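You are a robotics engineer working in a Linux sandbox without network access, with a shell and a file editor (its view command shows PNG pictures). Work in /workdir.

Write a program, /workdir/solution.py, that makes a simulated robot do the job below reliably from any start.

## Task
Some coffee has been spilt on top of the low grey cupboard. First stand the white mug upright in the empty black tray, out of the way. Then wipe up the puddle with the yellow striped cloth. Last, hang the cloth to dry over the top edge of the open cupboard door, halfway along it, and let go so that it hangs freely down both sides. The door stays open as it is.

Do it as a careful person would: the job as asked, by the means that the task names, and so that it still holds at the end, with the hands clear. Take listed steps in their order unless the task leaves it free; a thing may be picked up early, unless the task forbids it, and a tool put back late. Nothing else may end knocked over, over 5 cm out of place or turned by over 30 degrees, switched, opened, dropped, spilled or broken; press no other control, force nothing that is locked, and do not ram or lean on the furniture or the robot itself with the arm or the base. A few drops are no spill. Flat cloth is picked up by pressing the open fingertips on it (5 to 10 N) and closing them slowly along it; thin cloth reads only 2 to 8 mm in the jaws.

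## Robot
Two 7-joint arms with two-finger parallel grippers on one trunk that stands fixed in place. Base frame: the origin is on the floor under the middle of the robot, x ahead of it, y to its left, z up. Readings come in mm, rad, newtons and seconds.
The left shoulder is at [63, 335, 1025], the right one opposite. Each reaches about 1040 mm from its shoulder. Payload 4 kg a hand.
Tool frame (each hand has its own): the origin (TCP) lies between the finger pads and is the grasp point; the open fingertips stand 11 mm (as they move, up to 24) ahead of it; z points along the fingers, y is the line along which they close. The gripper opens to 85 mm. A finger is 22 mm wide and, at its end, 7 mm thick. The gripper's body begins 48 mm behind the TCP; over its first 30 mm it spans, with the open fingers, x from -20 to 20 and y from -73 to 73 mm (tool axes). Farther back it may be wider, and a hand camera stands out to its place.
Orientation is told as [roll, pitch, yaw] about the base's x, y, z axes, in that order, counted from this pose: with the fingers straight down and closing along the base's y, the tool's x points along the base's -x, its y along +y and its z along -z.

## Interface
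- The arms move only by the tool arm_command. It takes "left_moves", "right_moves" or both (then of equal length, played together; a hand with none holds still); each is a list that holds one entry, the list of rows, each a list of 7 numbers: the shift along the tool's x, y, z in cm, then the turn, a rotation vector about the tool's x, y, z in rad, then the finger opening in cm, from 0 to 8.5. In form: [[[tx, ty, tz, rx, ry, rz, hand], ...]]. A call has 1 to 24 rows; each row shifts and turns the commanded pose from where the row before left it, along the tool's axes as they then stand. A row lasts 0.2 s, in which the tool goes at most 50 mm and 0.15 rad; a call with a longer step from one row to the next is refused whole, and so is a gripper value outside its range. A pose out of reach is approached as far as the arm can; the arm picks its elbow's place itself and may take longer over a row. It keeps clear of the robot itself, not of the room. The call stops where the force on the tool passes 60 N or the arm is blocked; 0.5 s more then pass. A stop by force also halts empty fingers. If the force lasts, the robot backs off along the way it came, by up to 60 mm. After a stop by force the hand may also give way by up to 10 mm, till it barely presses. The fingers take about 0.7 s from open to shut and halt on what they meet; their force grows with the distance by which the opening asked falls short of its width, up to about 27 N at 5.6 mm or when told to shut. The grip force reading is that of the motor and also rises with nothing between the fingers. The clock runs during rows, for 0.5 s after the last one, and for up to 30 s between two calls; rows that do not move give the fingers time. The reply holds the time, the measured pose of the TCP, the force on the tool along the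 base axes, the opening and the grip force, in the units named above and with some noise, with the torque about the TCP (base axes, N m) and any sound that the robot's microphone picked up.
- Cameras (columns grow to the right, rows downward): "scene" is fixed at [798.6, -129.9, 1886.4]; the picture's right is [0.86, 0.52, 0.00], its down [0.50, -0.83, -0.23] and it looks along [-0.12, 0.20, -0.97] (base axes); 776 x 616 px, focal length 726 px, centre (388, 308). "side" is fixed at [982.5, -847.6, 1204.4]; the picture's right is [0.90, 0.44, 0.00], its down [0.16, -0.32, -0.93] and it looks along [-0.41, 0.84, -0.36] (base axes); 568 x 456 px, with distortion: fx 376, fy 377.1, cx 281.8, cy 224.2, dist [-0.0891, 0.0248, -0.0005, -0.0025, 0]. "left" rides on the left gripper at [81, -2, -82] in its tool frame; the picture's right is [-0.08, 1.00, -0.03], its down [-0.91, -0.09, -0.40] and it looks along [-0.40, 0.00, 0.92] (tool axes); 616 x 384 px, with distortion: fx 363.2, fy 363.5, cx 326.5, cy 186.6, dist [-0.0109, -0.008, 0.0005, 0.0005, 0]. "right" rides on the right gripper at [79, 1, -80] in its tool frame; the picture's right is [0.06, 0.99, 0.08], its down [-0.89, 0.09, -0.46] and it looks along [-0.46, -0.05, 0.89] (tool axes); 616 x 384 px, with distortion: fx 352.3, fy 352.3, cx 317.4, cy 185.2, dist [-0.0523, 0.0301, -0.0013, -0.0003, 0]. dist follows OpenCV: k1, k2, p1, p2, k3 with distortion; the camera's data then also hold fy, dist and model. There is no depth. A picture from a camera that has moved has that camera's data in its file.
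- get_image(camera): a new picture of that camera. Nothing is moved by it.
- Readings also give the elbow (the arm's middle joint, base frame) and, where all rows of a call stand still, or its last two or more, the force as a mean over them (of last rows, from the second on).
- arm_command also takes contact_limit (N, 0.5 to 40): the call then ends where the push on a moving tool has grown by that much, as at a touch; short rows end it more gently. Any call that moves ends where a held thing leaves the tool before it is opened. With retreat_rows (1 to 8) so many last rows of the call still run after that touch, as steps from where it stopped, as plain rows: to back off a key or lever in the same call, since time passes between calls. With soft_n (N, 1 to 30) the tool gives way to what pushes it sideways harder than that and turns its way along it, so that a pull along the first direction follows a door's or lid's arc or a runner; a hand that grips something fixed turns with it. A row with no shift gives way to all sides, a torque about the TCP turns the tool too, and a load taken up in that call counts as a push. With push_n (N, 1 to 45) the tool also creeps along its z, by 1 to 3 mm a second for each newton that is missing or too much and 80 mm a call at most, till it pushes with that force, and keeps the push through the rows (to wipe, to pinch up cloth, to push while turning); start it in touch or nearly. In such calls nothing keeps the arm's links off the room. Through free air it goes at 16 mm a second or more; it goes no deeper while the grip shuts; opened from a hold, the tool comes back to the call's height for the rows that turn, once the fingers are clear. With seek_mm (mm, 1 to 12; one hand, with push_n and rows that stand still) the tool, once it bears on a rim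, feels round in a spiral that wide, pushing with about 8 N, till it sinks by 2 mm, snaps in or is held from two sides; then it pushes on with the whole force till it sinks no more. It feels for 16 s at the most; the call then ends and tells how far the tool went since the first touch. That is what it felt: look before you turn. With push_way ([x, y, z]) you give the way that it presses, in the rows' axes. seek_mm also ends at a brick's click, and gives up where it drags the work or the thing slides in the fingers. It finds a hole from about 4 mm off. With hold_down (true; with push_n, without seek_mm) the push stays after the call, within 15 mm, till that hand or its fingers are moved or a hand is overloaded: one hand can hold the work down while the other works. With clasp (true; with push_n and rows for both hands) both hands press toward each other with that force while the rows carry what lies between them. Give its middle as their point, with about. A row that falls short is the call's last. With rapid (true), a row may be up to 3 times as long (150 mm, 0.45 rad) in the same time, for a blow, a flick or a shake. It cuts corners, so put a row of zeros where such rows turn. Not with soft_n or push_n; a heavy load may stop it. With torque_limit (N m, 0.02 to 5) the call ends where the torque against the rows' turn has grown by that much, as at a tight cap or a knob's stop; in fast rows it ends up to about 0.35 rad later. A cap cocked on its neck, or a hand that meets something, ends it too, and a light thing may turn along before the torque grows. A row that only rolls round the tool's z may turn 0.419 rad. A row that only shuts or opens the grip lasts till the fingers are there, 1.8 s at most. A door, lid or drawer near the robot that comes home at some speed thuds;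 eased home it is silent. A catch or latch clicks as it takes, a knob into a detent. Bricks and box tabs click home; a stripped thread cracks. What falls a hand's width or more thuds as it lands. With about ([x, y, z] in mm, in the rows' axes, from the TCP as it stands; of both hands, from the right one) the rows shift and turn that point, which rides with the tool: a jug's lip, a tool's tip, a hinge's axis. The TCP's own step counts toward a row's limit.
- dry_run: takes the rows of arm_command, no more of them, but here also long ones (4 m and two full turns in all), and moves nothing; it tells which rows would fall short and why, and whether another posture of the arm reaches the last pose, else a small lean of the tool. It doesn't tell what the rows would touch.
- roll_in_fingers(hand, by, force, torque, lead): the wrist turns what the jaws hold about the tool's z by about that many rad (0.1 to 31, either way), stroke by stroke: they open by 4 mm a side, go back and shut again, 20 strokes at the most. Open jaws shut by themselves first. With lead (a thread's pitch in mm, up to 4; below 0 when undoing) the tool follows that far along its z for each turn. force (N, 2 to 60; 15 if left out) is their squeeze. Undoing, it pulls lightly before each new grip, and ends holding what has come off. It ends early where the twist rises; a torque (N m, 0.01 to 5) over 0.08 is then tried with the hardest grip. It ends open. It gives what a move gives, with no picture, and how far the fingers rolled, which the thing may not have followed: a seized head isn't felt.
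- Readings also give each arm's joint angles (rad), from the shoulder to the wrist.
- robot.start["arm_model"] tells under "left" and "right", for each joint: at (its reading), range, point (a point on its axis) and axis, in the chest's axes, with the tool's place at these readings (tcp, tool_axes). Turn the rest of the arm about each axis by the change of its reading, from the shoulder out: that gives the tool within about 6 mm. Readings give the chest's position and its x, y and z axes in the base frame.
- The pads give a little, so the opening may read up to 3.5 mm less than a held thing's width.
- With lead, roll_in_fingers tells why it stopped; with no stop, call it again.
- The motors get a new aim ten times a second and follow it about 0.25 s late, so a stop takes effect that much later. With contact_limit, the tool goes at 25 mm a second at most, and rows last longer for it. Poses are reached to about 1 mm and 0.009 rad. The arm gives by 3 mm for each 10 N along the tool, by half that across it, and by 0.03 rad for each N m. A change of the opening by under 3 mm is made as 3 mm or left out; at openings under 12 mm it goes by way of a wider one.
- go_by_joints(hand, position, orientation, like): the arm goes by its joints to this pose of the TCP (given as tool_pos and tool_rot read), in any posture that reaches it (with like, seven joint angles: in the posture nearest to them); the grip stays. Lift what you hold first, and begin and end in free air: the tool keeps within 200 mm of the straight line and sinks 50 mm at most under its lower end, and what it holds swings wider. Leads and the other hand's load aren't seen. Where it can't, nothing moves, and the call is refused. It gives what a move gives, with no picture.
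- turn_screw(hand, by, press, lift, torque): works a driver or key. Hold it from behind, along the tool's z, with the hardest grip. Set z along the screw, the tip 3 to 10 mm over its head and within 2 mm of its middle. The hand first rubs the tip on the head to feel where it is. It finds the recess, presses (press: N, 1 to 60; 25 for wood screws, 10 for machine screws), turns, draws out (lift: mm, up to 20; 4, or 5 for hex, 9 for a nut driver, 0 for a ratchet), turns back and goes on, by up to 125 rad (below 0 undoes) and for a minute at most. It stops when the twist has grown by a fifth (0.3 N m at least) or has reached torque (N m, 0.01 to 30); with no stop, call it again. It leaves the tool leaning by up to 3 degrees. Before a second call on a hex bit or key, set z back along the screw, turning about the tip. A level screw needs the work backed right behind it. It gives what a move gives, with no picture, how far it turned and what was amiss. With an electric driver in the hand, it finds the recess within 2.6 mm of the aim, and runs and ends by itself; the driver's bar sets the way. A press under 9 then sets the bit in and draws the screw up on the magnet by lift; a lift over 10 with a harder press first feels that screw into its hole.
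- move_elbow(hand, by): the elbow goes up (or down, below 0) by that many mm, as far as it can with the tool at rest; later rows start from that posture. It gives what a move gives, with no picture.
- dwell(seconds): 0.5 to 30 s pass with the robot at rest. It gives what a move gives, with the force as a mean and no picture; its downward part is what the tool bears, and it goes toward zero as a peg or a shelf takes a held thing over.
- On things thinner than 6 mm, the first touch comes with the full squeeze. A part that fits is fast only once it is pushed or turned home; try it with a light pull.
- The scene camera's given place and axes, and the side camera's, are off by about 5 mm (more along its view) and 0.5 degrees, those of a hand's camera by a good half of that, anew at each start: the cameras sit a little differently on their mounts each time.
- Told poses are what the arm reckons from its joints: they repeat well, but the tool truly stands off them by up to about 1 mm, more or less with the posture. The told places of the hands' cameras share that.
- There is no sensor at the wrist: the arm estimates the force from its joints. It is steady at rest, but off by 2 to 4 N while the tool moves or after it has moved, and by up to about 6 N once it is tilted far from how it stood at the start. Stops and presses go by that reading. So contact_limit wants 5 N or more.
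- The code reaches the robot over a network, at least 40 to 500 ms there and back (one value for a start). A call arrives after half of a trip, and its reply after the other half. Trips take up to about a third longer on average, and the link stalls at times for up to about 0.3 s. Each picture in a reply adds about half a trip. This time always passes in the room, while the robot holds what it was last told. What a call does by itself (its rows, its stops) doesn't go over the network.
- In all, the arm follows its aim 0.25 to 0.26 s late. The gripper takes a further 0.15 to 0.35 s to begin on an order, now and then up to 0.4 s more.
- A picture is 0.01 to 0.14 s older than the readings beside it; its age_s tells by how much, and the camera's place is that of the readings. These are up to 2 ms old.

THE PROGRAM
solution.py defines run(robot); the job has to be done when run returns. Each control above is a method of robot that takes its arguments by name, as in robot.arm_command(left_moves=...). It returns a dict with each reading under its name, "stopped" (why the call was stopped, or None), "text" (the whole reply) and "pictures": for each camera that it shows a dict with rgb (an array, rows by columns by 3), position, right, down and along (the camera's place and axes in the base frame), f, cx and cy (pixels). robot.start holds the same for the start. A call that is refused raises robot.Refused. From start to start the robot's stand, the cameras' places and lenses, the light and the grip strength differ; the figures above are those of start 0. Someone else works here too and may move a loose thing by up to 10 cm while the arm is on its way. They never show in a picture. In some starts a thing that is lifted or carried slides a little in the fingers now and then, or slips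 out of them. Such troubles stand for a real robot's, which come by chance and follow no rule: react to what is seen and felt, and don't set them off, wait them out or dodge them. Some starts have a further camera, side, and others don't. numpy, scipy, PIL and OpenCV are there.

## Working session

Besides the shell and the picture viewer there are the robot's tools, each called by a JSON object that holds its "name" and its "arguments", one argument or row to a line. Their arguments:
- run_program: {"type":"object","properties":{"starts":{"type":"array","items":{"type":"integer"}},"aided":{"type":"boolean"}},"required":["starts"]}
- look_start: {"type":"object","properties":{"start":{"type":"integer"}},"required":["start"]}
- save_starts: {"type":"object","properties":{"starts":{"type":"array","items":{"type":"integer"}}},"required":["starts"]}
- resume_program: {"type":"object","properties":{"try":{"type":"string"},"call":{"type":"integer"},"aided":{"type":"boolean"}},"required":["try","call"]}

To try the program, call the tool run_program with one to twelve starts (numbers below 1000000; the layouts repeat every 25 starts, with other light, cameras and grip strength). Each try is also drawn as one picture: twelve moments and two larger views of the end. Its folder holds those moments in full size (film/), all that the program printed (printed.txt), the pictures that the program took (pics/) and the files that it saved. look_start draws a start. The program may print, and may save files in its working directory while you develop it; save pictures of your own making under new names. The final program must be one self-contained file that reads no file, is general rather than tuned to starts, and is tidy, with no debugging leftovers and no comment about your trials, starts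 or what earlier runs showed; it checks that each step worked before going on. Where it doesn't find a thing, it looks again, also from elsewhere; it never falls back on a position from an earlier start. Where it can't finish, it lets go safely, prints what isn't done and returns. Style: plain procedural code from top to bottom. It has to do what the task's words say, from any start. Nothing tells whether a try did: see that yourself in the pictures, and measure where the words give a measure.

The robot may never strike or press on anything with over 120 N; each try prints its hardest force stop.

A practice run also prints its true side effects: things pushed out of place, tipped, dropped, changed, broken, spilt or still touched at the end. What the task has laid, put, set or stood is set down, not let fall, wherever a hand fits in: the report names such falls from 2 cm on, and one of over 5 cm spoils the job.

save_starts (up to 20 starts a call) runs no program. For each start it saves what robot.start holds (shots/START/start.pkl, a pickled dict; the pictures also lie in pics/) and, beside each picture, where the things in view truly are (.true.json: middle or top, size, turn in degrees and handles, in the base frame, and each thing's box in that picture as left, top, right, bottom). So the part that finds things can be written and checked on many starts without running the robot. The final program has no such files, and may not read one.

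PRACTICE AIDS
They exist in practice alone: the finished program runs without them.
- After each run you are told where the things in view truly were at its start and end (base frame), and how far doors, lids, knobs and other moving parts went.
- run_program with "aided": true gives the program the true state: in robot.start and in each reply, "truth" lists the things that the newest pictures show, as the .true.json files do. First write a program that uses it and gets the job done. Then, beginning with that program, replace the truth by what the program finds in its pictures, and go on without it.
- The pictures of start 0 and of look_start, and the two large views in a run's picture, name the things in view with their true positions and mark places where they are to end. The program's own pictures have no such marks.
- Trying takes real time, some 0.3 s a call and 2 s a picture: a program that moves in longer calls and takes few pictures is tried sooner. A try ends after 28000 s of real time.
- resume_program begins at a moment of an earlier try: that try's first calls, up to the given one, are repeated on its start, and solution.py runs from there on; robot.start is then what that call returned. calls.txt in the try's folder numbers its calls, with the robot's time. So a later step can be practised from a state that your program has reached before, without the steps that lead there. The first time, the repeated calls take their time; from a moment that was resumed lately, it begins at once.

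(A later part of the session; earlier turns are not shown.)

{"name": "run_program", "arguments": {
  "starts": [108,113,105,112,64,107],
  "aided": true
}}

```text
start 108: the program ran to its end; ended at 353 s after 106 calls; force stops 0; side effects: none; picture: runs/042_start108/film.png
truly, at the start (base frame, mm): mug middle [570.0, 587.0, 767.0], turned 27.0 degrees; tray top [348.0, 670.0, 724.0], turned -46.0 degrees; dish cloth middle [660.0, 331.0, 721.0], its own corners [[439.0, 304.0, 721.0], [678.0, 118.0, 722.0], [870.0, 354.0, 721.0], [631.0, 540.0, 721.0]], 100% lying open; letter tray middle [348.0, 670.0, 751.0], turned -46.0 degrees
truly, at the end (base frame, mm): mug middle [343.0, 686.0, 771.0], turned 60.0 degrees; tray top [348.0, 670.0, 724.0], turned -46.0 degrees; dish cloth middle [399.0, -96.0, 640.0], its own corners [[378.0, -57.0, 507.0], [393.0, -108.0, 631.0], [456.0, -80.0, 505.0], [436.0, -72.0, 632.0]], 12% lying open; letter tray middle [348.0, 670.0, 751.0], turned -46.0 degrees; smeared printout middle [112.0, 861.0, 721.0], its own corners [[-67.0, 829.0, 721.0], [83.0, 682.0, 721.0], [291.0, 893.0, 721.0], [141.0, 1041.0, 721.0]], 100% lying open
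truly, parts that move: right low cupboard door turns from 0 (shut) to 108 (open) degrees: 87.1 at the start, 87.1 to 87.1 on the way, 87.1 at the end
All three steps are done.

start 113: the program ran to its end; ended at 368 s after 113 calls; force stops 0; side effects: none; picture: runs/042_start113/film.png
truly, at the start (base frame, mm): mug middle [1011.0, 166.0, 782.0], turned -9.0 degrees; tray top [893.0, 386.0, 742.0], turned -84.0 degrees; dish cloth middle [928.0, -73.0, 738.0], its own corners [[739.0, 42.0, 739.0], [811.0, -252.0, 739.0], [1108.0, -185.0, 739.0], [1035.0, 109.0, 739.0]], 100% lying open; letter tray middle [893.0, 386.0, 771.0], turned -84.0 degrees
truly, at the end (base frame, mm): mug middle [902.0, 395.0, 786.0], turned 8.0 degrees; tray top [893.0, 386.0, 742.0], turned -84.0 degrees; dish cloth middle [465.0, -226.0, 649.0], its own corners [[464.0, -174.0, 545.0], [509.0, -231.0, 628.0], [502.0, -242.0, 498.0], [529.0, -235.0, 627.0]], 9% lying open
truly, parts that move: right low cupboard door turns from 0 (shut) to 108 (open) degrees: 81.7 at the start, 81.7 to 81.7 on the way, 81.7 at the end
All three steps are done.

start 105: the program ran to its end; ended at 330 s after 112 calls; force stops 0; side effects: none; picture: runs/042_start105/film.png
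truly, at the start (base frame, mm): mug middle [933.0, 9.0, 777.0], turned 0.0 degrees; tray top [819.0, 231.0, 737.0], turned -88.0 degrees; dish cloth middle [822.0, -230.0, 733.0], its own corners [[641.0, -102.0, 733.0], [693.0, -400.0, 734.0], [993.0, -354.0, 733.0], [942.0, -56.0, 733.0]], 100% lying open; letter tray middle [819.0, 231.0, 766.0], turned -88.0 degrees
truly, at the end (base frame, mm): mug middle [822.0, 239.0, 781.0], turned 15.0 degrees; tray top [819.0, 231.0, 737.0], turned -88.0 degrees; dish cloth middle [341.0, -445.0, 644.0], its own corners [[291.0, -453.0, 614.0], [337.0, -491.0, 556.0], [356.0, -407.0, 634.0], [282.0, -450.0, 498.0]], 11% lying open
truly, parts that move: right low cupboard door turns from 0 (shut) to 108 (open) degrees: 104.4 at the start, 104.4 to 104.9 on the way, 104.9 at the end; top drawer unit drawer slides from 0 (shut) to 455 (open) mm: 0 at the start, 0 to 0 on the way, 0 at the end
All three steps are done.

start 112: the program ran to its end; ended at 329 s after 103 calls; force stops 0; side effects: none; picture: runs/042_start112/film.png
truly, at the start (base frame, mm): mug middle [852.0, -125.0, 783.0], turned 0.0 degrees; tray top [767.0, 92.0, 737.0], turned -93.0 degrees; dish cloth middle [725.0, -367.0, 733.0], its own corners [[557.0, -221.0, 733.0], [579.0, -523.0, 734.0], [882.0, -507.0, 733.0], [860.0, -205.0, 733.0]], 100% lying open; letter tray middle [767.0, 92.0, 766.0], turned -93.0 degrees
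truly, at the end (base frame, mm): mug middle [778.0, 103.0, 787.0], turned 18.0 degrees; dish cloth middle [267.0, -494.0, 651.0], its own corners [[252.0, -536.0, 525.0], [245.0, -450.0, 674.0], [262.0, -461.0, 515.0], [217.0, -476.0, 636.0]], 11% lying open
truly, parts that move: right low cupboard door turns from 0 (shut) to 108 (open) degrees: 96.6 at the start, 96.6 to 96.6 on the way, 96.6 at the end; top drawer unit drawer slides from 0 (shut) to 455 (open) mm: 0 at the start, 0 to 0 on the way, 0 at the end
All three steps are done.

start 64: the program ran to its end; ended at 429 s after 125 calls; force stops 0; side effects: none; picture: runs/042_start64/film.png
truly, at the start (base frame, mm): mug middle [790.0, -105.0, 783.0], turned 9.0 degrees; tray top [694.0, 105.0, 740.0], turned -89.0 degrees; dish cloth middle [685.0, -356.0, 737.0], its own corners [[508.0, -223.0, 737.0], [551.0, -523.0, 738.0], [853.0, -485.0, 737.0], [809.0, -185.0, 737.0]], 100% lying open; letter tray middle [694.0, 105.0, 767.0], turned -89.0 degrees
truly, at the end (base frame, mm): mug middle [699.0, 118.0, 786.0], turned 34.0 degrees; tray top [694.0, 105.0, 740.0], turned -89.0 degrees; dish cloth middle [236.0, -490.0, 662.0], its own corners [[251.0, -475.0, 711.0], [192.0, -518.0, 583.0], [246.0, -449.0, 588.0], [235.0, -434.0, 555.0]], 12% lying open
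truly, parts that move: top drawer unit drawer slides from 0 (shut) to 455 (open) mm: 0 at the start, 0 to 0 on the way, 0 at the end; right low cupboard door turns from 0 (shut) to 108 (open) degrees: 90 at the start, 90 to 90 on the way, 90 at the end
All three steps are done.

start 107: the program ran to its end; ended at 368 s after 115 calls; force stops 0; side effects: none; picture: runs/042_start107/film.png
truly, at the start (base frame, mm): mug middle [520.0, 676.0, 788.0], turned 58.0 degrees; tray top [273.0, 749.0, 744.0], turned -42.0 degrees; dish cloth middle [603.0, 427.0, 740.0], its own corners [[385.0, 389.0, 741.0], [633.0, 216.0, 741.0], [811.0, 462.0, 741.0], [563.0, 635.0, 741.0]], 100% lying open; letter tray middle [273.0, 749.0, 774.0], turned -42.0 degrees
truly, at the end (base frame, mm): mug middle [268.0, 767.0, 792.0], turned 87.0 degrees; dish cloth middle [474.0, 449.0, 750.0], its own corners [[572.0, 313.0, 744.0], [502.0, 483.0, 741.0], [330.0, 500.0, 744.0], [479.0, 449.0, 741.0]], 40% lying open; letter tray middle [273.0, 749.0, 774.0], turned -42.0 degrees; smeared printout middle [27.0, 927.0, 740.0], its own corners [[-150.0, 885.0, 740.0], [8.0, 746.0, 740.0], [204.0, 969.0, 740.0], [47.0, 1107.0, 740.0]], 100% lying open
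truly, parts that move: right low cupboard door turns from 0 (shut) to 108 (open) degrees: 90 at the start, 90 to 90 on the way, 90 at the end
Not done: hang the cloth over the door
```

```bash
cd /workdir && ./b2.sh 042 | sed 's/wiped None lean [0-9.]* \[[^]]*\]/w/g; s/side view \([a-z]*\) [0-9.]* \[[^]]*\]/sv/g'; grep door runs/042_start107/log.txt
```

```text
start105 drop|pinched lean 0.00 dz -5.0 4.8 35.1|pinched lean 0.00 dz -7.1 2.50 15.0|length 238|draped None lean 0.14 2.50|sv [252 14.2]|length 361|draped None lean 0.06 2.50|sv [183 23.7]|sv [141 11.6]|parts [[141 11.6] [180 22.2]]|
start107 drop|pinched lean 0.00 dz -9.7 3.0 18.3|w 3.0|stain 79.7|w 3.0|stain 0.00|w 3.0|stain 0.34|length 235|draped None lean 0.00 3.0|length 235|draped None lean 0.00 3.0|length 235|draped None lean 0.00 3.0|sv [282 18.8]|length 390|draped None lean 0.00 3.0|
start108 drop|pinched lean 0.00 dz -10.2 3.5 18.7|w 3.5|stain 1.29|w 3.2|stain 0.00|length 238|draped None lean 0.00 3.2|sv [306 14.9]|length 415|draped None lean 0.00 3.2|sv [204 4.1]|sv [198 4.3]|parts [[198 4.3] [201 4.4]]|
start112 drop|pinched lean 0.00 dz -10.9 2.30 15.7|w 2.70|stain 0.00|length 235|draped None lean 0.40 2.30|sv [252 -25.0]|length 360|draped None lean 0.32 2.30|sv [213 -30.8]|sv [174 -23.4]|parts [[174 -23.4] [213 -30.4]]|
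start113 drop|pinched lean 0.38 dz -13.4 3.1 10.0|w 3.1|stain None|stain 0.00|length 245|draped None lean 0.18 2.80|sv [243 4.7]|length 354|draped None lean 0.22 2.80|sv [195 5.1]|sv [186 -0.22]|parts [[186 -0.22] [195 4.8]]|
start64 drop|pinched lean 0.00 dz -7.6 4.1 27.6|pinched lean 0.00 dz -7.5 1.10 23.1|w 1.10|stain 21.0|w 1.10|stain 0.00|w 1.10|stain 0.00|length 230|draped None lean 0.40 1.10|sv [273 -37.5]|length 379|draped None lean 0.30 1.10|sv [198 -35.2]|sv [165 -28.8]|parts [[165 -28.8] [198 -36.2]]|
86 door True {middle=[380 -13.5 714] along=[-0.71 -0.71 0.00] length=516}
```

```bash
cd /workdir && tail -12 runs/042_start107/log.txt; tail -32 runs/042_start107/calls.txt | cut -c1-220
```

```text
247 stain 0.00
265 wiped None lean 0.00 [-2.00 -3.9 7.3] 3.0
272 stain 0.34
272 length 235
284 draped None lean 0.00 3.0
284 length 235
297 draped None lean 0.00 3.0
297 length 235
310 draped None lean 0.00 3.0
314 side view right 0.36 [513 -158 918] [282 18.8]
318 length 390
333 draped None lean 0.00 3.0
84 254.9 s arm_command
85 260.2 s arm_command
86 265.4 s arm_command
87 267.7 s arm_command
88 271.5 s arm_command
89 271.7 s get_image
90 275.1 s arm_command
91 278.4 s arm_command
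92 282.4 s arm_command
93 284.5 s arm_command
94 287.4 s arm_command
95 291.0 s arm_command
96 294.3 s arm_command
97 296.8 s arm_command
98 299.4 s arm_command
99 302.9 s arm_command
100 306.1 s arm_command
101 309.6 s arm_command
102 313.9 s go_by_joints
103 314.0 s get_image
104 318.4 s go_by_joints
105 322.6 s arm_command
106 326.9 s arm_command
107 330.9 s arm_command
108 332.6 s arm_command
109 336.0 s arm_command
110 340.1 s arm_command
111 344.1 s arm_command
112 348.2 s arm_command
113 350.8 s arm_command
114 353.2 s arm_command
115 367.6 s go_by_joints
```

View /workdir/runs/042_start107/film.png

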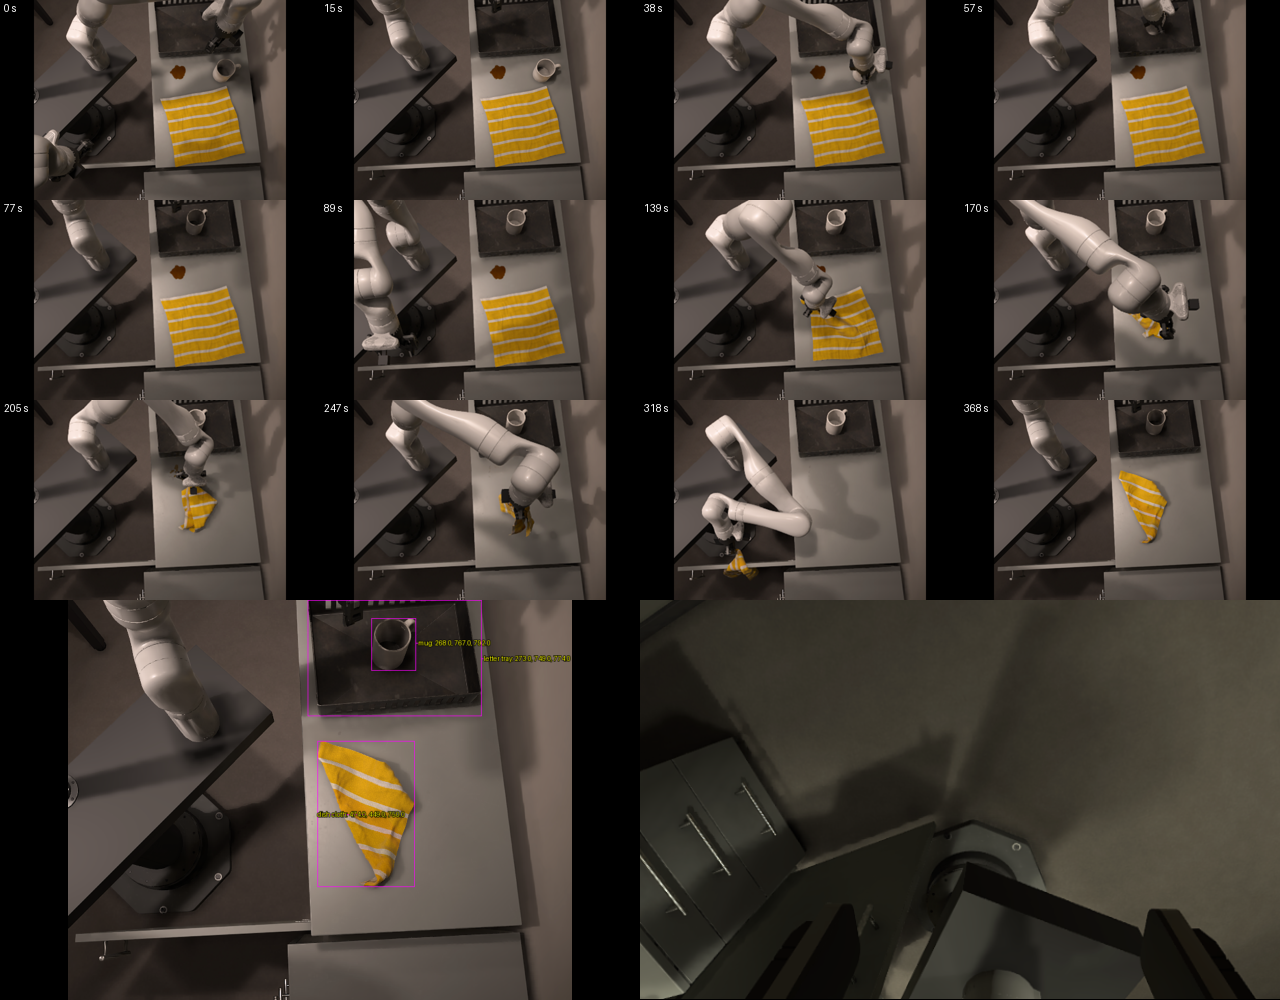

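```bash
cd /workdir && cat mkres.py; cat tmp/b.py
```

```text
# mkres.py RUNDIR body.py -> tmp/x.py with the saved state embedded
import sys,pickle,base64
b=base64.b64encode(open(f'/workdir/runs/{sys.argv[1]}/state.pkl','rb').read()).decode()
open('/workdir/tmp/x.py','w').write(f'''

import pickle, base64
ST = pickle.loads(base64.b64decode("{b}"))
def restore(robot):
    readings.update(robot.start); mount.update(ST['mount'])
    for h in HANDS:
        w = readings[h + '_grip_width']; opening[h] = 0.0 if w < 15 else min(round(w), 85.0)
def true(robot, name, cam='scene'):
    r = robot.get_image(camera=cam); t = r['truth']; t = t['things'] if isinstance(t, dict) else t
    return next((k for k in t if k['name'] == name), None)
def rep(robot, tag, cam='scene'):
    door, hand = ST['door'], ST['hand']; B = np.array([door['along'], left_of(-door['along']) * SIDE[hand], UP]); m = door['middle']
    t = true(robot, 'dish cloth', cam)
    print(tag, 'tcp', np.round(B @ (pose(hand)[0] - m)).astype(int).tolist(), t and ('mid', np.round(B @ (t['centre'] - m)).astype(int).tolist(), np.round((np.array(t['own_corners']) - m) @ B.T).astype(int).tolist(), 'top', round(t['top_z'] - m[2])))
'''+open(sys.argv[2]).read())
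def run(robot):
    restore(robot); top = ST['top']; aim = top['puddle']['middle'] + 70 * top['front']['inward']
    top['pics'] = overview(robot, nearer_hand(aim), aim, top['front']['inward'])
    print(stand_mug(robot, top) is not None)
```

```bash
cd /workdir && cat > tmp/b.py <<'E'
_arr = arrived
def arrived(hand, place, axes):
    now, na = pose(hand)
    print('err', np.round(now - place), round(Rotation.from_matrix(na.T @ axes).magnitude(), 2), readings[hand + '_joint angles'], np.round(posture(hand, place, axes)[0], 2), readings['text'][:230].replace('\n', ' '))
    return _arr(hand, place, axes)
def run(robot):
    restore(robot); door, hand = ST['door'], ST['hand']; own = left_of(-door["along"]) * SIDE[hand]
    print(readings[hand + '_joint angles'])
    for L in (235, 320): print(drape(robot, hand, door, own, L, .39 * L))
E
python3 mkres.py 042_start107 tmp/b.py; ./build.sh tmp/x.py; python3 -c "
import pickle
m=pickle.load(open('shots/0/start.pkl','rb'))['arm_model']['left']
print([j['range'] for j in m['joints']] if 'joints' in m else m)"
```

```text
{'at': [0.56601, 0.77772, 1.12556, 1.4282, -0.70092, 1.37183, -2.56057], 'range': [[-3.05433, 3.05433], [-2.19911, 2.19911], [-3.05433, 3.05433], [0.03491, 2.53073], [-3.05433, 3.05433], [-2.04204, 2.04204], [-3.05433, 3.05433]], 'point': [[60.0, 330.0, -128.4], [62.9, 334.5, 0.0], [190.9, 260.8, 149.9], [317.5, 177.1, 295.8], [490.3, 284.7, 250.5], [577.2, 341.5, 229.6], [577.2, 341.5, 62.1]], 'axis': [[0.0, 0.0, -1.0], [0.5362, 0.8441, 0.0], [0.5922, -0.3762, 0.7126], [-0.3119, 0.7083, 0.6332], [0.8196, 0.5377, -0.1978], [-0.5484, 0.8362, 0.0013], [-0.0008, 0.001, -1.0]], 'slides': [False, False, False, False, False, False, False], 'tcp': [577.0, 341.7, -79.9], 'tool_axes': [[-1.0, 0.0006, 0.0008], [0.0006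, 1.0, 0.001], [-0.0008, 0.001, -1.0]]}
```

{"name": "resume_program", "arguments": {
  "try": "042_start107",
  "call": 89,
  "aided": true
}}

```text
start 107: the program ran to its end; ended at 297 s after 8 calls; force stops 0; side effects: dish cloth is still touched; picture: runs/043_start107/film.png
truly, at the start (base frame, mm): mug middle [520.0, 676.0, 788.0], turned 58.0 degrees; tray top [273.0, 749.0, 744.0], turned -42.0 degrees; dish cloth middle [603.0, 427.0, 740.0], its own corners [[385.0, 389.0, 741.0], [633.0, 216.0, 741.0], [811.0, 462.0, 741.0], [563.0, 635.0, 741.0]], 100% lying open; letter tray middle [273.0, 749.0, 774.0], turned -42.0 degrees
truly, at the end (base frame, mm): mug middle [268.0, 767.0, 792.0], turned 87.0 degrees; dish cloth middle [382.0, -10.0, 674.0], its own corners [[258.0, 37.0, 748.0], [479.0, -16.0, 654.0], [348.0, -105.0, 514.0], [455.0, -39.0, 633.0]], 20% lying open; right low cupboard door middle [384.0, -10.0, 400.0], turned to 90.0 degrees (shut 0.0, open 108.0)
truly, parts that move: right low cupboard door turns from 0 (shut) to 108 (open) degrees: 90 at the start, 90 to 90 on the way, 90 at the end
[-0.258, 0.387, -0.154, 1.281, 0.056, 1.471, -0.67]
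err [-15.  15.  63.] 0.05 [0.958, 0.771, -0.014, 2.531, -0.157, -0.613, -1.604] [0.96 1.03 0.   2.47 3.03 0.86 1.49] time_s: 284.5 left_tool_pos: [292.9, 33.4, 737.7] left_tool_rot: [0.454, 0.0, -2.353] left_contact_force: [-0.6, -0.9, 3.4] left_moment: [0.34, 0.01, -0.14] left_grip_width: 3.0 left_gripper_force: 18.2 left_joint angles: [0.958, 
False
err [-34.  34. 133.] 0.12 [0.367, 0.833, -0.873, 2.529, -1.03, -0.784, -0.682] [0.96 1.17 0.   2.42 3.04 0.94 1.48] time_s: 297.2 left_tool_pos: [273.8, 53.1, 769.1] left_tool_rot: [0.384, 0.0, -2.354] left_contact_force: [-0.6, 0.1, 1.2] left_moment: [0.06, -0.25, -0.07] left_grip_width: 3.0 left_gripper_force: 18.7 left_joint angles: [0.367, 
False
```

```bash
cd /workdir; cat > tmp/dr.py <<'E'
import sys; sys.path.insert(0,'/workdir')
from dev import *
import pickle
seen={}
for f in sorted(glob.glob('runs/*/state.pkl')):
    st=pickle.load(open(f,'rb')); s=int(f.split('start')[1].split('/')[0])
    if st.get('door') is not None: seen.setdefault(s%25,[]).append((f.split('/')[1],st))
for k in sorted(seen):
    out=[]
    for n,st in (seen[k][-1:] if k!=7 else seen[k]):
        door,hand=st['door'],st['hand']; own=left_of(-door['along'])*SIDE[hand]; hw=-door['along']
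        rel=SHOULDER[hand]-door['middle']; pivot=door['middle']-28*hw; drawn=125
        ax=tool_axes(bearing(hw),.5,bearing(-own))
        el=max(posture(hand,pivot+(drawn-4*a)*(np.cos(a)*UP+np.sin(a)*own)-SHUT_TIP*ax[:,2],ax)[0][3] for a in np.linspace(1.7,2.6,6))
        out.append(f"{n} {hand} own {rel@own:.0f} hw {rel@hw:.0f} elbow {el:.2f}")
    print(k,' | '.join(out))
E
python3 tmp/dr.py; for d in runs/*_start{7,32,57,82,107}; do echo $d $(grep -c draped $d/log.txt 2>/dev/null) $(tail -1 $d/printed.txt | cut -c1-60); done
```

```text
0 041_start125 left own 485 hw -448 elbow 1.78
1 019_start26 left own 532 hw 47 elbow 2.45
2 041_start102 left own 600 hw 128 elbow 2.15
4 041_start104 right own -228 hw -154 elbow 1.73
5 042_start105 right own -193 hw -261 elbow 1.71
6 037_start106 left own 562 hw -8 elbow 2.39
7 017_start7 left own 470 hw 23 elbow 2.67 | 019_start32 left own 468 hw 26 elbow 2.67 | 042_start107 left own 469 hw 17 elbow 2.67
8 042_start108 left own 544 hw 8 elbow 2.43
10 041_start110 left own 548 hw -15 elbow 2.43
11 019_start36 left own 556 hw 19 elbow 2.39
12 042_start112 right own -178 hw -178 elbow 1.88
13 042_start113 left own 517 hw -451 elbow 1.72
14 042_start64 right own -160 hw -150 elbow 1.97
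runs/013_start7 right True 43.5 [ 422. -40. 1044.] 0.16 [ 0.8 0.4 0. 1.
runs/017_start7 1 All three steps are done.
runs/019_start32 1 All three steps are done.
runs/029_start57 0 ok
runs/033_start82 0 8 88
runs/036_start107 0 ok
runs/042_start107 4 Not done: hang the cloth over the door
runs/043_start107 2 False
```

```bash
cd /workdir && python3 - <<'E'
from ed import *
A.rep('EASY_REACH, FULL_REACH = 690.0, 722.0','LEAST_REACH, EASY_REACH, FULL_REACH = 295.0, 690.0, 722.0')
A.span('def posture(','def posture(','''def stretch(hand, place, axes):
    """The line from the shoulder to the wrist at a pose."""
    return place - WRIST_TO_TCP * axes[:, 2] - SHOULDER[hand]


''')
A.rep('    wrist = place - WRIST_TO_TCP * axes[:, 2] - SHOULDER[hand]\n','    wrist = stretch(hand, place, axes)\n')
A.rep('np.linalg.norm(goal - WRIST_TO_TCP * axes[:, 2] - SHOULDER[hand])','np.linalg.norm(stretch(hand, goal, axes))')
C.rep('    wrist = high - WRIST_TO_TCP * axes[:, 2] - SHOULDER[hand]\n','    wrist = stretch(hand, high, axes)\n')
C.rep('''    path += [(tip, turn(min(angle / 1.7, 1.0) * spin) @ first_axes) for tip, angle in zip(tips, angles)]
''','''    # The hand leans off the door on its way down, as far as the elbow can fold.
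    for tip, angle in zip(tips, angles):
        for share in np.linspace(min(angle / 1.7, 1.0), 0, 20):
            axes = turn(share * spin) @ first_axes
            if np.linalg.norm(stretch(hand, tip - SHUT_TIP * axes[:, 2], axes)) > LEAST_REACH:
                break
        path.append((tip, axes))
''')
C.rep('''    follow(robot, hand, [(place + 45 * own + 45 * UP, axes), (place + 85 * own + 130 * UP, axes)], 12)
    clear = at_height(place + 85 * own, door["middle"][2] + 240)
    follow(robot, hand, [(clear, easy_axes(hand, [clear], bearing(-door["along"])))])
''','''    heading = bearing(-door["along"])
    follow(robot, hand, [(place + out * own + up * UP, tool_axes(heading, share * lean_of(axes), bearing(-own)))
                         for out, up, share in ((45, 45, 0.6), (85, 130, 0.2))], 12)
    clear = at_height(place + 85 * own, door["middle"][2] + 240)
    follow(robot, hand, [(clear, easy_axes(hand, [clear], heading))])
''')
C.rep('top["hangs"] = 1.1 * np.linalg','top["hangs"] = 1.5 * np.linalg')
C.rep('''    log("draped", stop, "lean", lean_of(first_axes), readings[hand + "_grip_width"])''','''    log("draped", stop, "lean", lean_of(path[-1][1]), readings[hand + "_grip_width"], np.linalg.norm(pose(hand)[0] - path[-1][0]), readings[hand + "_joint angles"][3:])''')
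C.rep('''    own = left_of(-door["along"]) * SIDE[hand]
    for _ in range(4):''','''    own = left_of(-door["along"]) * SIDE[hand]
    for _ in range(5):''')
E
./build.sh
```

```text
(no output)
```

{"name": "run_program", "arguments": {
  "starts": [132,126,127,128,133,134,136,139,150,157]
}}

```text
start 132: the program ran to its end; ended at 255 s after 94 calls; force stops 0; side effects: none; picture: runs/044_start132/film.png
truly, at the start (base frame, mm): mug middle [520.0, 676.0, 788.0], turned 58.0 degrees; tray top [273.0, 749.0, 744.0], turned -42.0 degrees; dish cloth middle [603.0, 427.0, 740.0], its own corners [[385.0, 389.0, 741.0], [633.0, 216.0, 741.0], [811.0, 462.0, 741.0], [563.0, 635.0, 741.0]], 100% lying open; letter tray middle [273.0, 749.0, 774.0], turned -42.0 degrees
truly, at the end (base frame, mm): mug middle [265.0, 779.0, 792.0], turned 85.0 degrees; tray top [273.0, 749.0, 744.0], turned -42.0 degrees; dish cloth middle [385.0, -17.0, 662.0], its own corners [[318.0, -24.0, 553.0], [405.0, -44.0, 651.0], [357.0, -87.0, 541.0], [421.0, -30.0, 645.0]], 13% lying open; letter tray middle [273.0, 749.0, 774.0], turned -42.0 degrees; smeared printout middle [27.0, 927.0, 740.0], its own corners [[-150.0, 885.0, 740.0], [8.0, 746.0, 740.0], [204.0, 969.0, 740.0], [47.0, 1107.0, 740.0]], 100% lying open
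truly, parts that move: right low cupboard door turns from 0 (shut) to 108 (open) degrees: 90 at the start, 90 to 90 on the way, 90 at the end
All three steps are done.

start 126: the program ran to its end; ended at 237 s after 87 calls; force stops 0; side effects: none; picture: runs/044_start126/film.png
truly, at the start (base frame, mm): mug middle [499.0, 639.0, 775.0], turned 64.0 degrees; tray top [272.0, 704.0, 729.0], turned -39.0 degrees; dish cloth middle [623.0, 404.0, 725.0], its own corners [[407.0, 352.0, 726.0], [666.0, 195.0, 726.0], [828.0, 453.0, 726.0], [569.0, 609.0, 726.0]], 100% lying open; letter tray middle [272.0, 704.0, 756.0], turned -39.0 degrees; smeared printout middle [16.0, 865.0, 725.0], its own corners [[-158.0, 812.0, 725.0], [8.0, 684.0, 725.0], [189.0, 919.0, 725.0], [23.0, 1047.0, 725.0]], 100% lying open; copier plug middle [226.0, 1110.0, 895.0], turned -41.0 degrees; copier cord middle [150.0, 1120.0, 756.0]
truly, at the end (base frame, mm): mug middle [262.0, 726.0, 778.0], turned 96.0 degrees; dish cloth middle [437.0, -52.0, 646.0], its own corners [[390.0, -70.0, 522.0], [453.0, -100.0, 634.0], [423.0, -124.0, 524.0], [436.0, -79.0, 627.0]], 11% lying open; letter tray middle [272.0, 704.0, 756.0], turned -39.0 degrees; smeared printout middle [16.0, 865.0, 725.0], its own corners [[-158.0, 812.0, 725.0], [8.0, 684.0, 725.0], [189.0, 919.0, 725.0], [23.0, 1047.0, 725.0]], 100% lying open
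truly, parts that move: right low cupboard door turns from 0 (shut) to 108 (open) degrees: 90 at the start, 90 to 90 on the way, 90 at the end
All three steps are done.

start 127: the program ran to its end; ended at 250 s after 87 calls; force stops 0; side effects: none; picture: runs/044_start127/film.png
truly, at the start (base frame, mm): mug middle [590.0, 594.0, 782.0], turned 55.0 degrees; tray top [368.0, 688.0, 737.0], turned -45.0 degrees; dish cloth middle [684.0, 352.0, 734.0], its own corners [[464.0, 323.0, 734.0], [705.0, 140.0, 734.0], [894.0, 378.0, 734.0], [653.0, 561.0, 734.0]], 100% lying open; letter tray middle [368.0, 688.0, 765.0], turned -45.0 degrees
truly, at the end (base frame, mm): mug middle [358.0, 708.0, 786.0], turned 84.0 degrees; dish cloth middle [483.0, -123.0, 653.0], its own corners [[439.0, -147.0, 535.0], [486.0, -159.0, 636.0], [460.0, -193.0, 525.0], [485.0, -147.0, 623.0]], 10% lying open; letter tray middle [368.0, 688.0, 765.0], turned -45.0 degrees; smeared printout middle [130.0, 875.0, 733.0], its own corners [[-49.0, 841.0, 734.0], [103.0, 695.0, 734.0], [308.0, 910.0, 733.0], [156.0, 1055.0, 733.0]], 100% lying open
truly, parts that move: right low cupboard door turns from 0 (shut) to 108 (open) degrees: 101.2 at the start, 101.2 to 101.2 on the way, 101.2 at the end
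All three steps are done.

start 128: the program ran to its end; ended at 239 s after 87 calls; force stops 0; side effects: none; picture: runs/044_start128/film.png
truly, at the start (base frame, mm): mug middle [647.0, 546.0, 781.0], turned 33.0 degrees; tray top [420.0, 657.0, 734.0], turned -49.0 degrees; dish cloth middle [710.0, 299.0, 731.0], its own corners [[489.0, 286.0, 731.0], [715.0, 85.0, 731.0], [921.0, 309.0, 731.0], [695.0, 510.0, 731.0]], 100% lying open; letter tray middle [420.0, 657.0, 762.0], turned -49.0 degrees
truly, at the end (base frame, mm): mug middle [436.0, 672.0, 785.0], turned 45.0 degrees; dish cloth middle [465.0, -131.0, 652.0], its own corners [[423.0, -144.0, 523.0], [475.0, -154.0, 636.0], [465.0, -184.0, 528.0], [484.0, -147.0, 630.0]], 13% lying open; letter tray middle [420.0, 657.0, 762.0], turned -49.0 degrees; smeared printout middle [197.0, 862.0, 730.0], its own corners [[16.0, 841.0, 731.0], [156.0, 685.0, 731.0], [377.0, 883.0, 730.0], [237.0, 1040.0, 730.0]], 100% lying open
truly, parts that move: right low cupboard door turns from 0 (shut) to 108 (open) degrees: 95.8 at the start, 95.8 to 95.8 on the way, 95.8 at the end
All three steps are done.

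start 133: the program ran to its end; ended at 306 s after 101 calls; force stops 0; side effects: none; picture: runs/044_start133/film.png
truly, at the start (base frame, mm): mug middle [570.0, 588.0, 767.0], turned 27.0 degrees; tray top [348.0, 670.0, 724.0], turned -46.0 degrees; dish cloth middle [660.0, 331.0, 721.0], its own corners [[439.0, 305.0, 721.0], [678.0, 118.0, 722.0], [870.0, 354.0, 721.0], [631.0, 540.0, 721.0]], 100% lying open; letter tray middle [348.0, 670.0, 751.0], turned -46.0 degrees
truly, at the end (base frame, mm): mug middle [355.0, 688.0, 771.0], turned 51.0 degrees; tray top [348.0, 670.0, 724.0], turned -46.0 degrees; dish cloth middle [404.0, -92.0, 643.0], its own corners [[348.0, -97.0, 541.0], [452.0, -111.0, 642.0], [414.0, -97.0, 512.0], [425.0, -112.0, 624.0]], 9% lying open; letter tray middle [348.0, 670.0, 751.0], turned -46.0 degrees; smeared printout middle [112.0, 861.0, 721.0], its own corners [[-67.0, 829.0, 721.0], [83.0, 682.0, 721.0], [291.0, 893.0, 721.0], [141.0, 1041.0, 721.0]], 100% lying open
truly, parts that move: right low cupboard door turns from 0 (shut) to 108 (open) degrees: 87.1 at the start, 87.1 to 87.1 on the way, 87.1 at the end
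All three steps are done.

start 134: the program ran to its end; ended at 256 s after 87 calls; force stops 0; side effects: none; picture: runs/044_start134/film.png
truly, at the start (base frame, mm): mug middle [552.0, 603.0, 786.0], turned 37.0 degrees; tray top [312.0, 678.0, 739.0], turned -39.0 degrees; dish cloth middle [663.0, 379.0, 735.0], its own corners [[447.0, 326.0, 736.0], [707.0, 170.0, 736.0], [868.0, 427.0, 736.0], [609.0, 583.0, 736.0]], 100% lying open; letter tray middle [312.0, 678.0, 766.0], turned -39.0 degrees
truly, at the end (base frame, mm): mug middle [312.0, 692.0, 790.0], turned 65.0 degrees; tray top [312.0, 678.0, 739.0], turned -39.0 degrees; dish cloth middle [456.0, -69.0, 657.0], its own corners [[416.0, -87.0, 530.0], [437.0, -100.0, 637.0], [442.0, -129.0, 541.0], [467.0, -66.0, 624.0]], 13% lying open; letter tray middle [312.0, 678.0, 766.0], turned -39.0 degrees; smeared printout middle [55.0, 839.0, 735.0], its own corners [[-119.0, 785.0, 735.0], [48.0, 657.0, 735.0], [229.0, 892.0, 735.0], [62.0, 1020.0, 735.0]], 100% lying open
truly, parts that move: right low cupboard door turns from 0 (shut) to 108 (open) degrees: 85.7 at the start, 85.7 to 85.7 on the way, 85.7 at the end
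All three steps are done.

start 136: the program ran to its end; ended at 244 s after 87 calls; force stops 0; side effects: none; picture: runs/044_start136/film.png
truly, at the start (base frame, mm): mug middle [562.0, 603.0, 769.0], turned 59.0 degrees; tray top [327.0, 689.0, 727.0], turned -42.0 degrees; dish cloth middle [659.0, 369.0, 723.0], its own corners [[441.0, 329.0, 723.0], [690.0, 158.0, 724.0], [867.0, 405.0, 723.0], [618.0, 576.0, 723.0]], 100% lying open; letter tray middle [327.0, 689.0, 757.0], turned -42.0 degrees
truly, at the end (base frame, mm): mug middle [315.0, 707.0, 773.0], turned 90.0 degrees; dish cloth middle [439.0, -82.0, 641.0], its own corners [[406.0, -79.0, 519.0], [479.0, -49.0, 624.0], [435.0, -149.0, 505.0], [457.0, -71.0, 607.0]], 16% lying open; letter tray middle [327.0, 689.0, 757.0], turned -42.0 degrees; smeared printout middle [80.0, 865.0, 723.0], its own corners [[-97.0, 821.0, 723.0], [62.0, 684.0, 723.0], [256.0, 908.0, 723.0], [98.0, 1046.0, 723.0]], 100% lying open
truly, parts that move: right low cupboard door turns from 0 (shut) to 108 (open) degrees: 90 at the start, 90 to 90 on the way, 90 at the end
All three steps are done.

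start 139: the program ran to its end; ended at 274 s after 84 calls; force stops 0; side effects: none; picture: runs/044_start139/film.png
truly, at the start (base frame, mm): mug middle [790.0, -105.0, 783.0], turned 9.0 degrees; tray top [694.0, 104.0, 740.0], turned -89.0 degrees; dish cloth middle [685.0, -357.0, 737.0], its own corners [[507.0, -223.0, 737.0], [551.0, -523.0, 738.0], [852.0, -485.0, 737.0], [809.0, -186.0, 737.0]], 100% lying open; letter tray middle [694.0, 104.0, 767.0], turned -89.0 degrees
truly, at the end (base frame, mm): mug middle [697.0, 112.0, 786.0], turned 30.0 degrees; tray top [694.0, 104.0, 740.0], turned -89.0 degrees; dish cloth middle [249.0, -491.0, 658.0], its own corners [[213.0, -504.0, 536.0], [218.0, -484.0, 638.0], [186.0, -446.0, 554.0], [226.0, -483.0, 630.0]], 12% lying open
truly, parts that move: right low cupboard door turns from 0 (shut) to 108 (open) degrees: 90 at the start, 90 to 90 on the way, 90 at the end; top drawer unit drawer slides from 0 (shut) to 455 (open) mm: 0 at the start, 0 to 0 on the way, 0 at the end
All three steps are done.

start 150: the program ran to its end; ended at 247 s after 86 calls; force stops 0; side effects: none; picture: runs/044_start150/film.png
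truly, at the start (base frame, mm): mug middle [1006.0, 141.0, 776.0], turned 12.0 degrees; tray top [885.0, 358.0, 731.0], turned -87.0 degrees; dish cloth middle [897.0, -103.0, 727.0], its own corners [[714.0, 22.0, 728.0], [771.0, -275.0, 728.0], [1071.0, -224.0, 728.0], [1013.0, 73.0, 728.0]], 100% lying open
truly, at the end (base frame, mm): mug middle [884.0, 369.0, 779.0], turned 24.0 degrees; tray top [885.0, 358.0, 731.0], turned -87.0 degrees; dish cloth middle [425.0, -224.0, 646.0], its own corners [[401.0, -202.0, 520.0], [356.0, -224.0, 639.0], [424.0, -255.0, 512.0], [424.0, -254.0, 626.0]], 9% lying open
truly, parts that move: right low cupboard door turns from 0 (shut) to 108 (open) degrees: 80.4 at the start, 80.4 to 80.4 on the way, 80.4 at the end
All three steps are done.

start 157: the program ran to its end; ended at 219 s after 86 calls; force stops 0; side effects: none; picture: runs/044_start157/film.png
truly, at the start (base frame, mm): mug middle [520.0, 676.0, 788.0], turned 58.0 degrees; tray top [273.0, 749.0, 744.0], turned -42.0 degrees; dish cloth middle [603.0, 427.0, 740.0], its own corners [[385.0, 389.0, 741.0], [633.0, 216.0, 741.0], [811.0, 462.0, 741.0], [563.0, 635.0, 741.0]], 100% lying open; letter tray middle [273.0, 749.0, 774.0], turned -42.0 degrees
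truly, at the end (base frame, mm): mug middle [271.0, 767.0, 792.0], turned 86.0 degrees; dish cloth middle [379.0, -19.0, 664.0], its own corners [[313.0, -13.0, 540.0], [401.0, -57.0, 673.0], [445.0, -33.0, 551.0], [422.0, -25.0, 659.0]], 11% lying open; letter tray middle [273.0, 749.0, 774.0], turned -42.0 degrees; smeared printout middle [27.0, 927.0, 740.0], its own corners [[-150.0, 885.0, 740.0], [8.0, 746.0, 740.0], [204.0, 969.0, 740.0], [47.0, 1107.0, 740.0]], 100% lying open
truly, parts that move: right low cupboard door turns from 0 (shut) to 108 (open) degrees: 90 at the start, 90 to 90 on the way, 90 at the end
All three steps are done.
```

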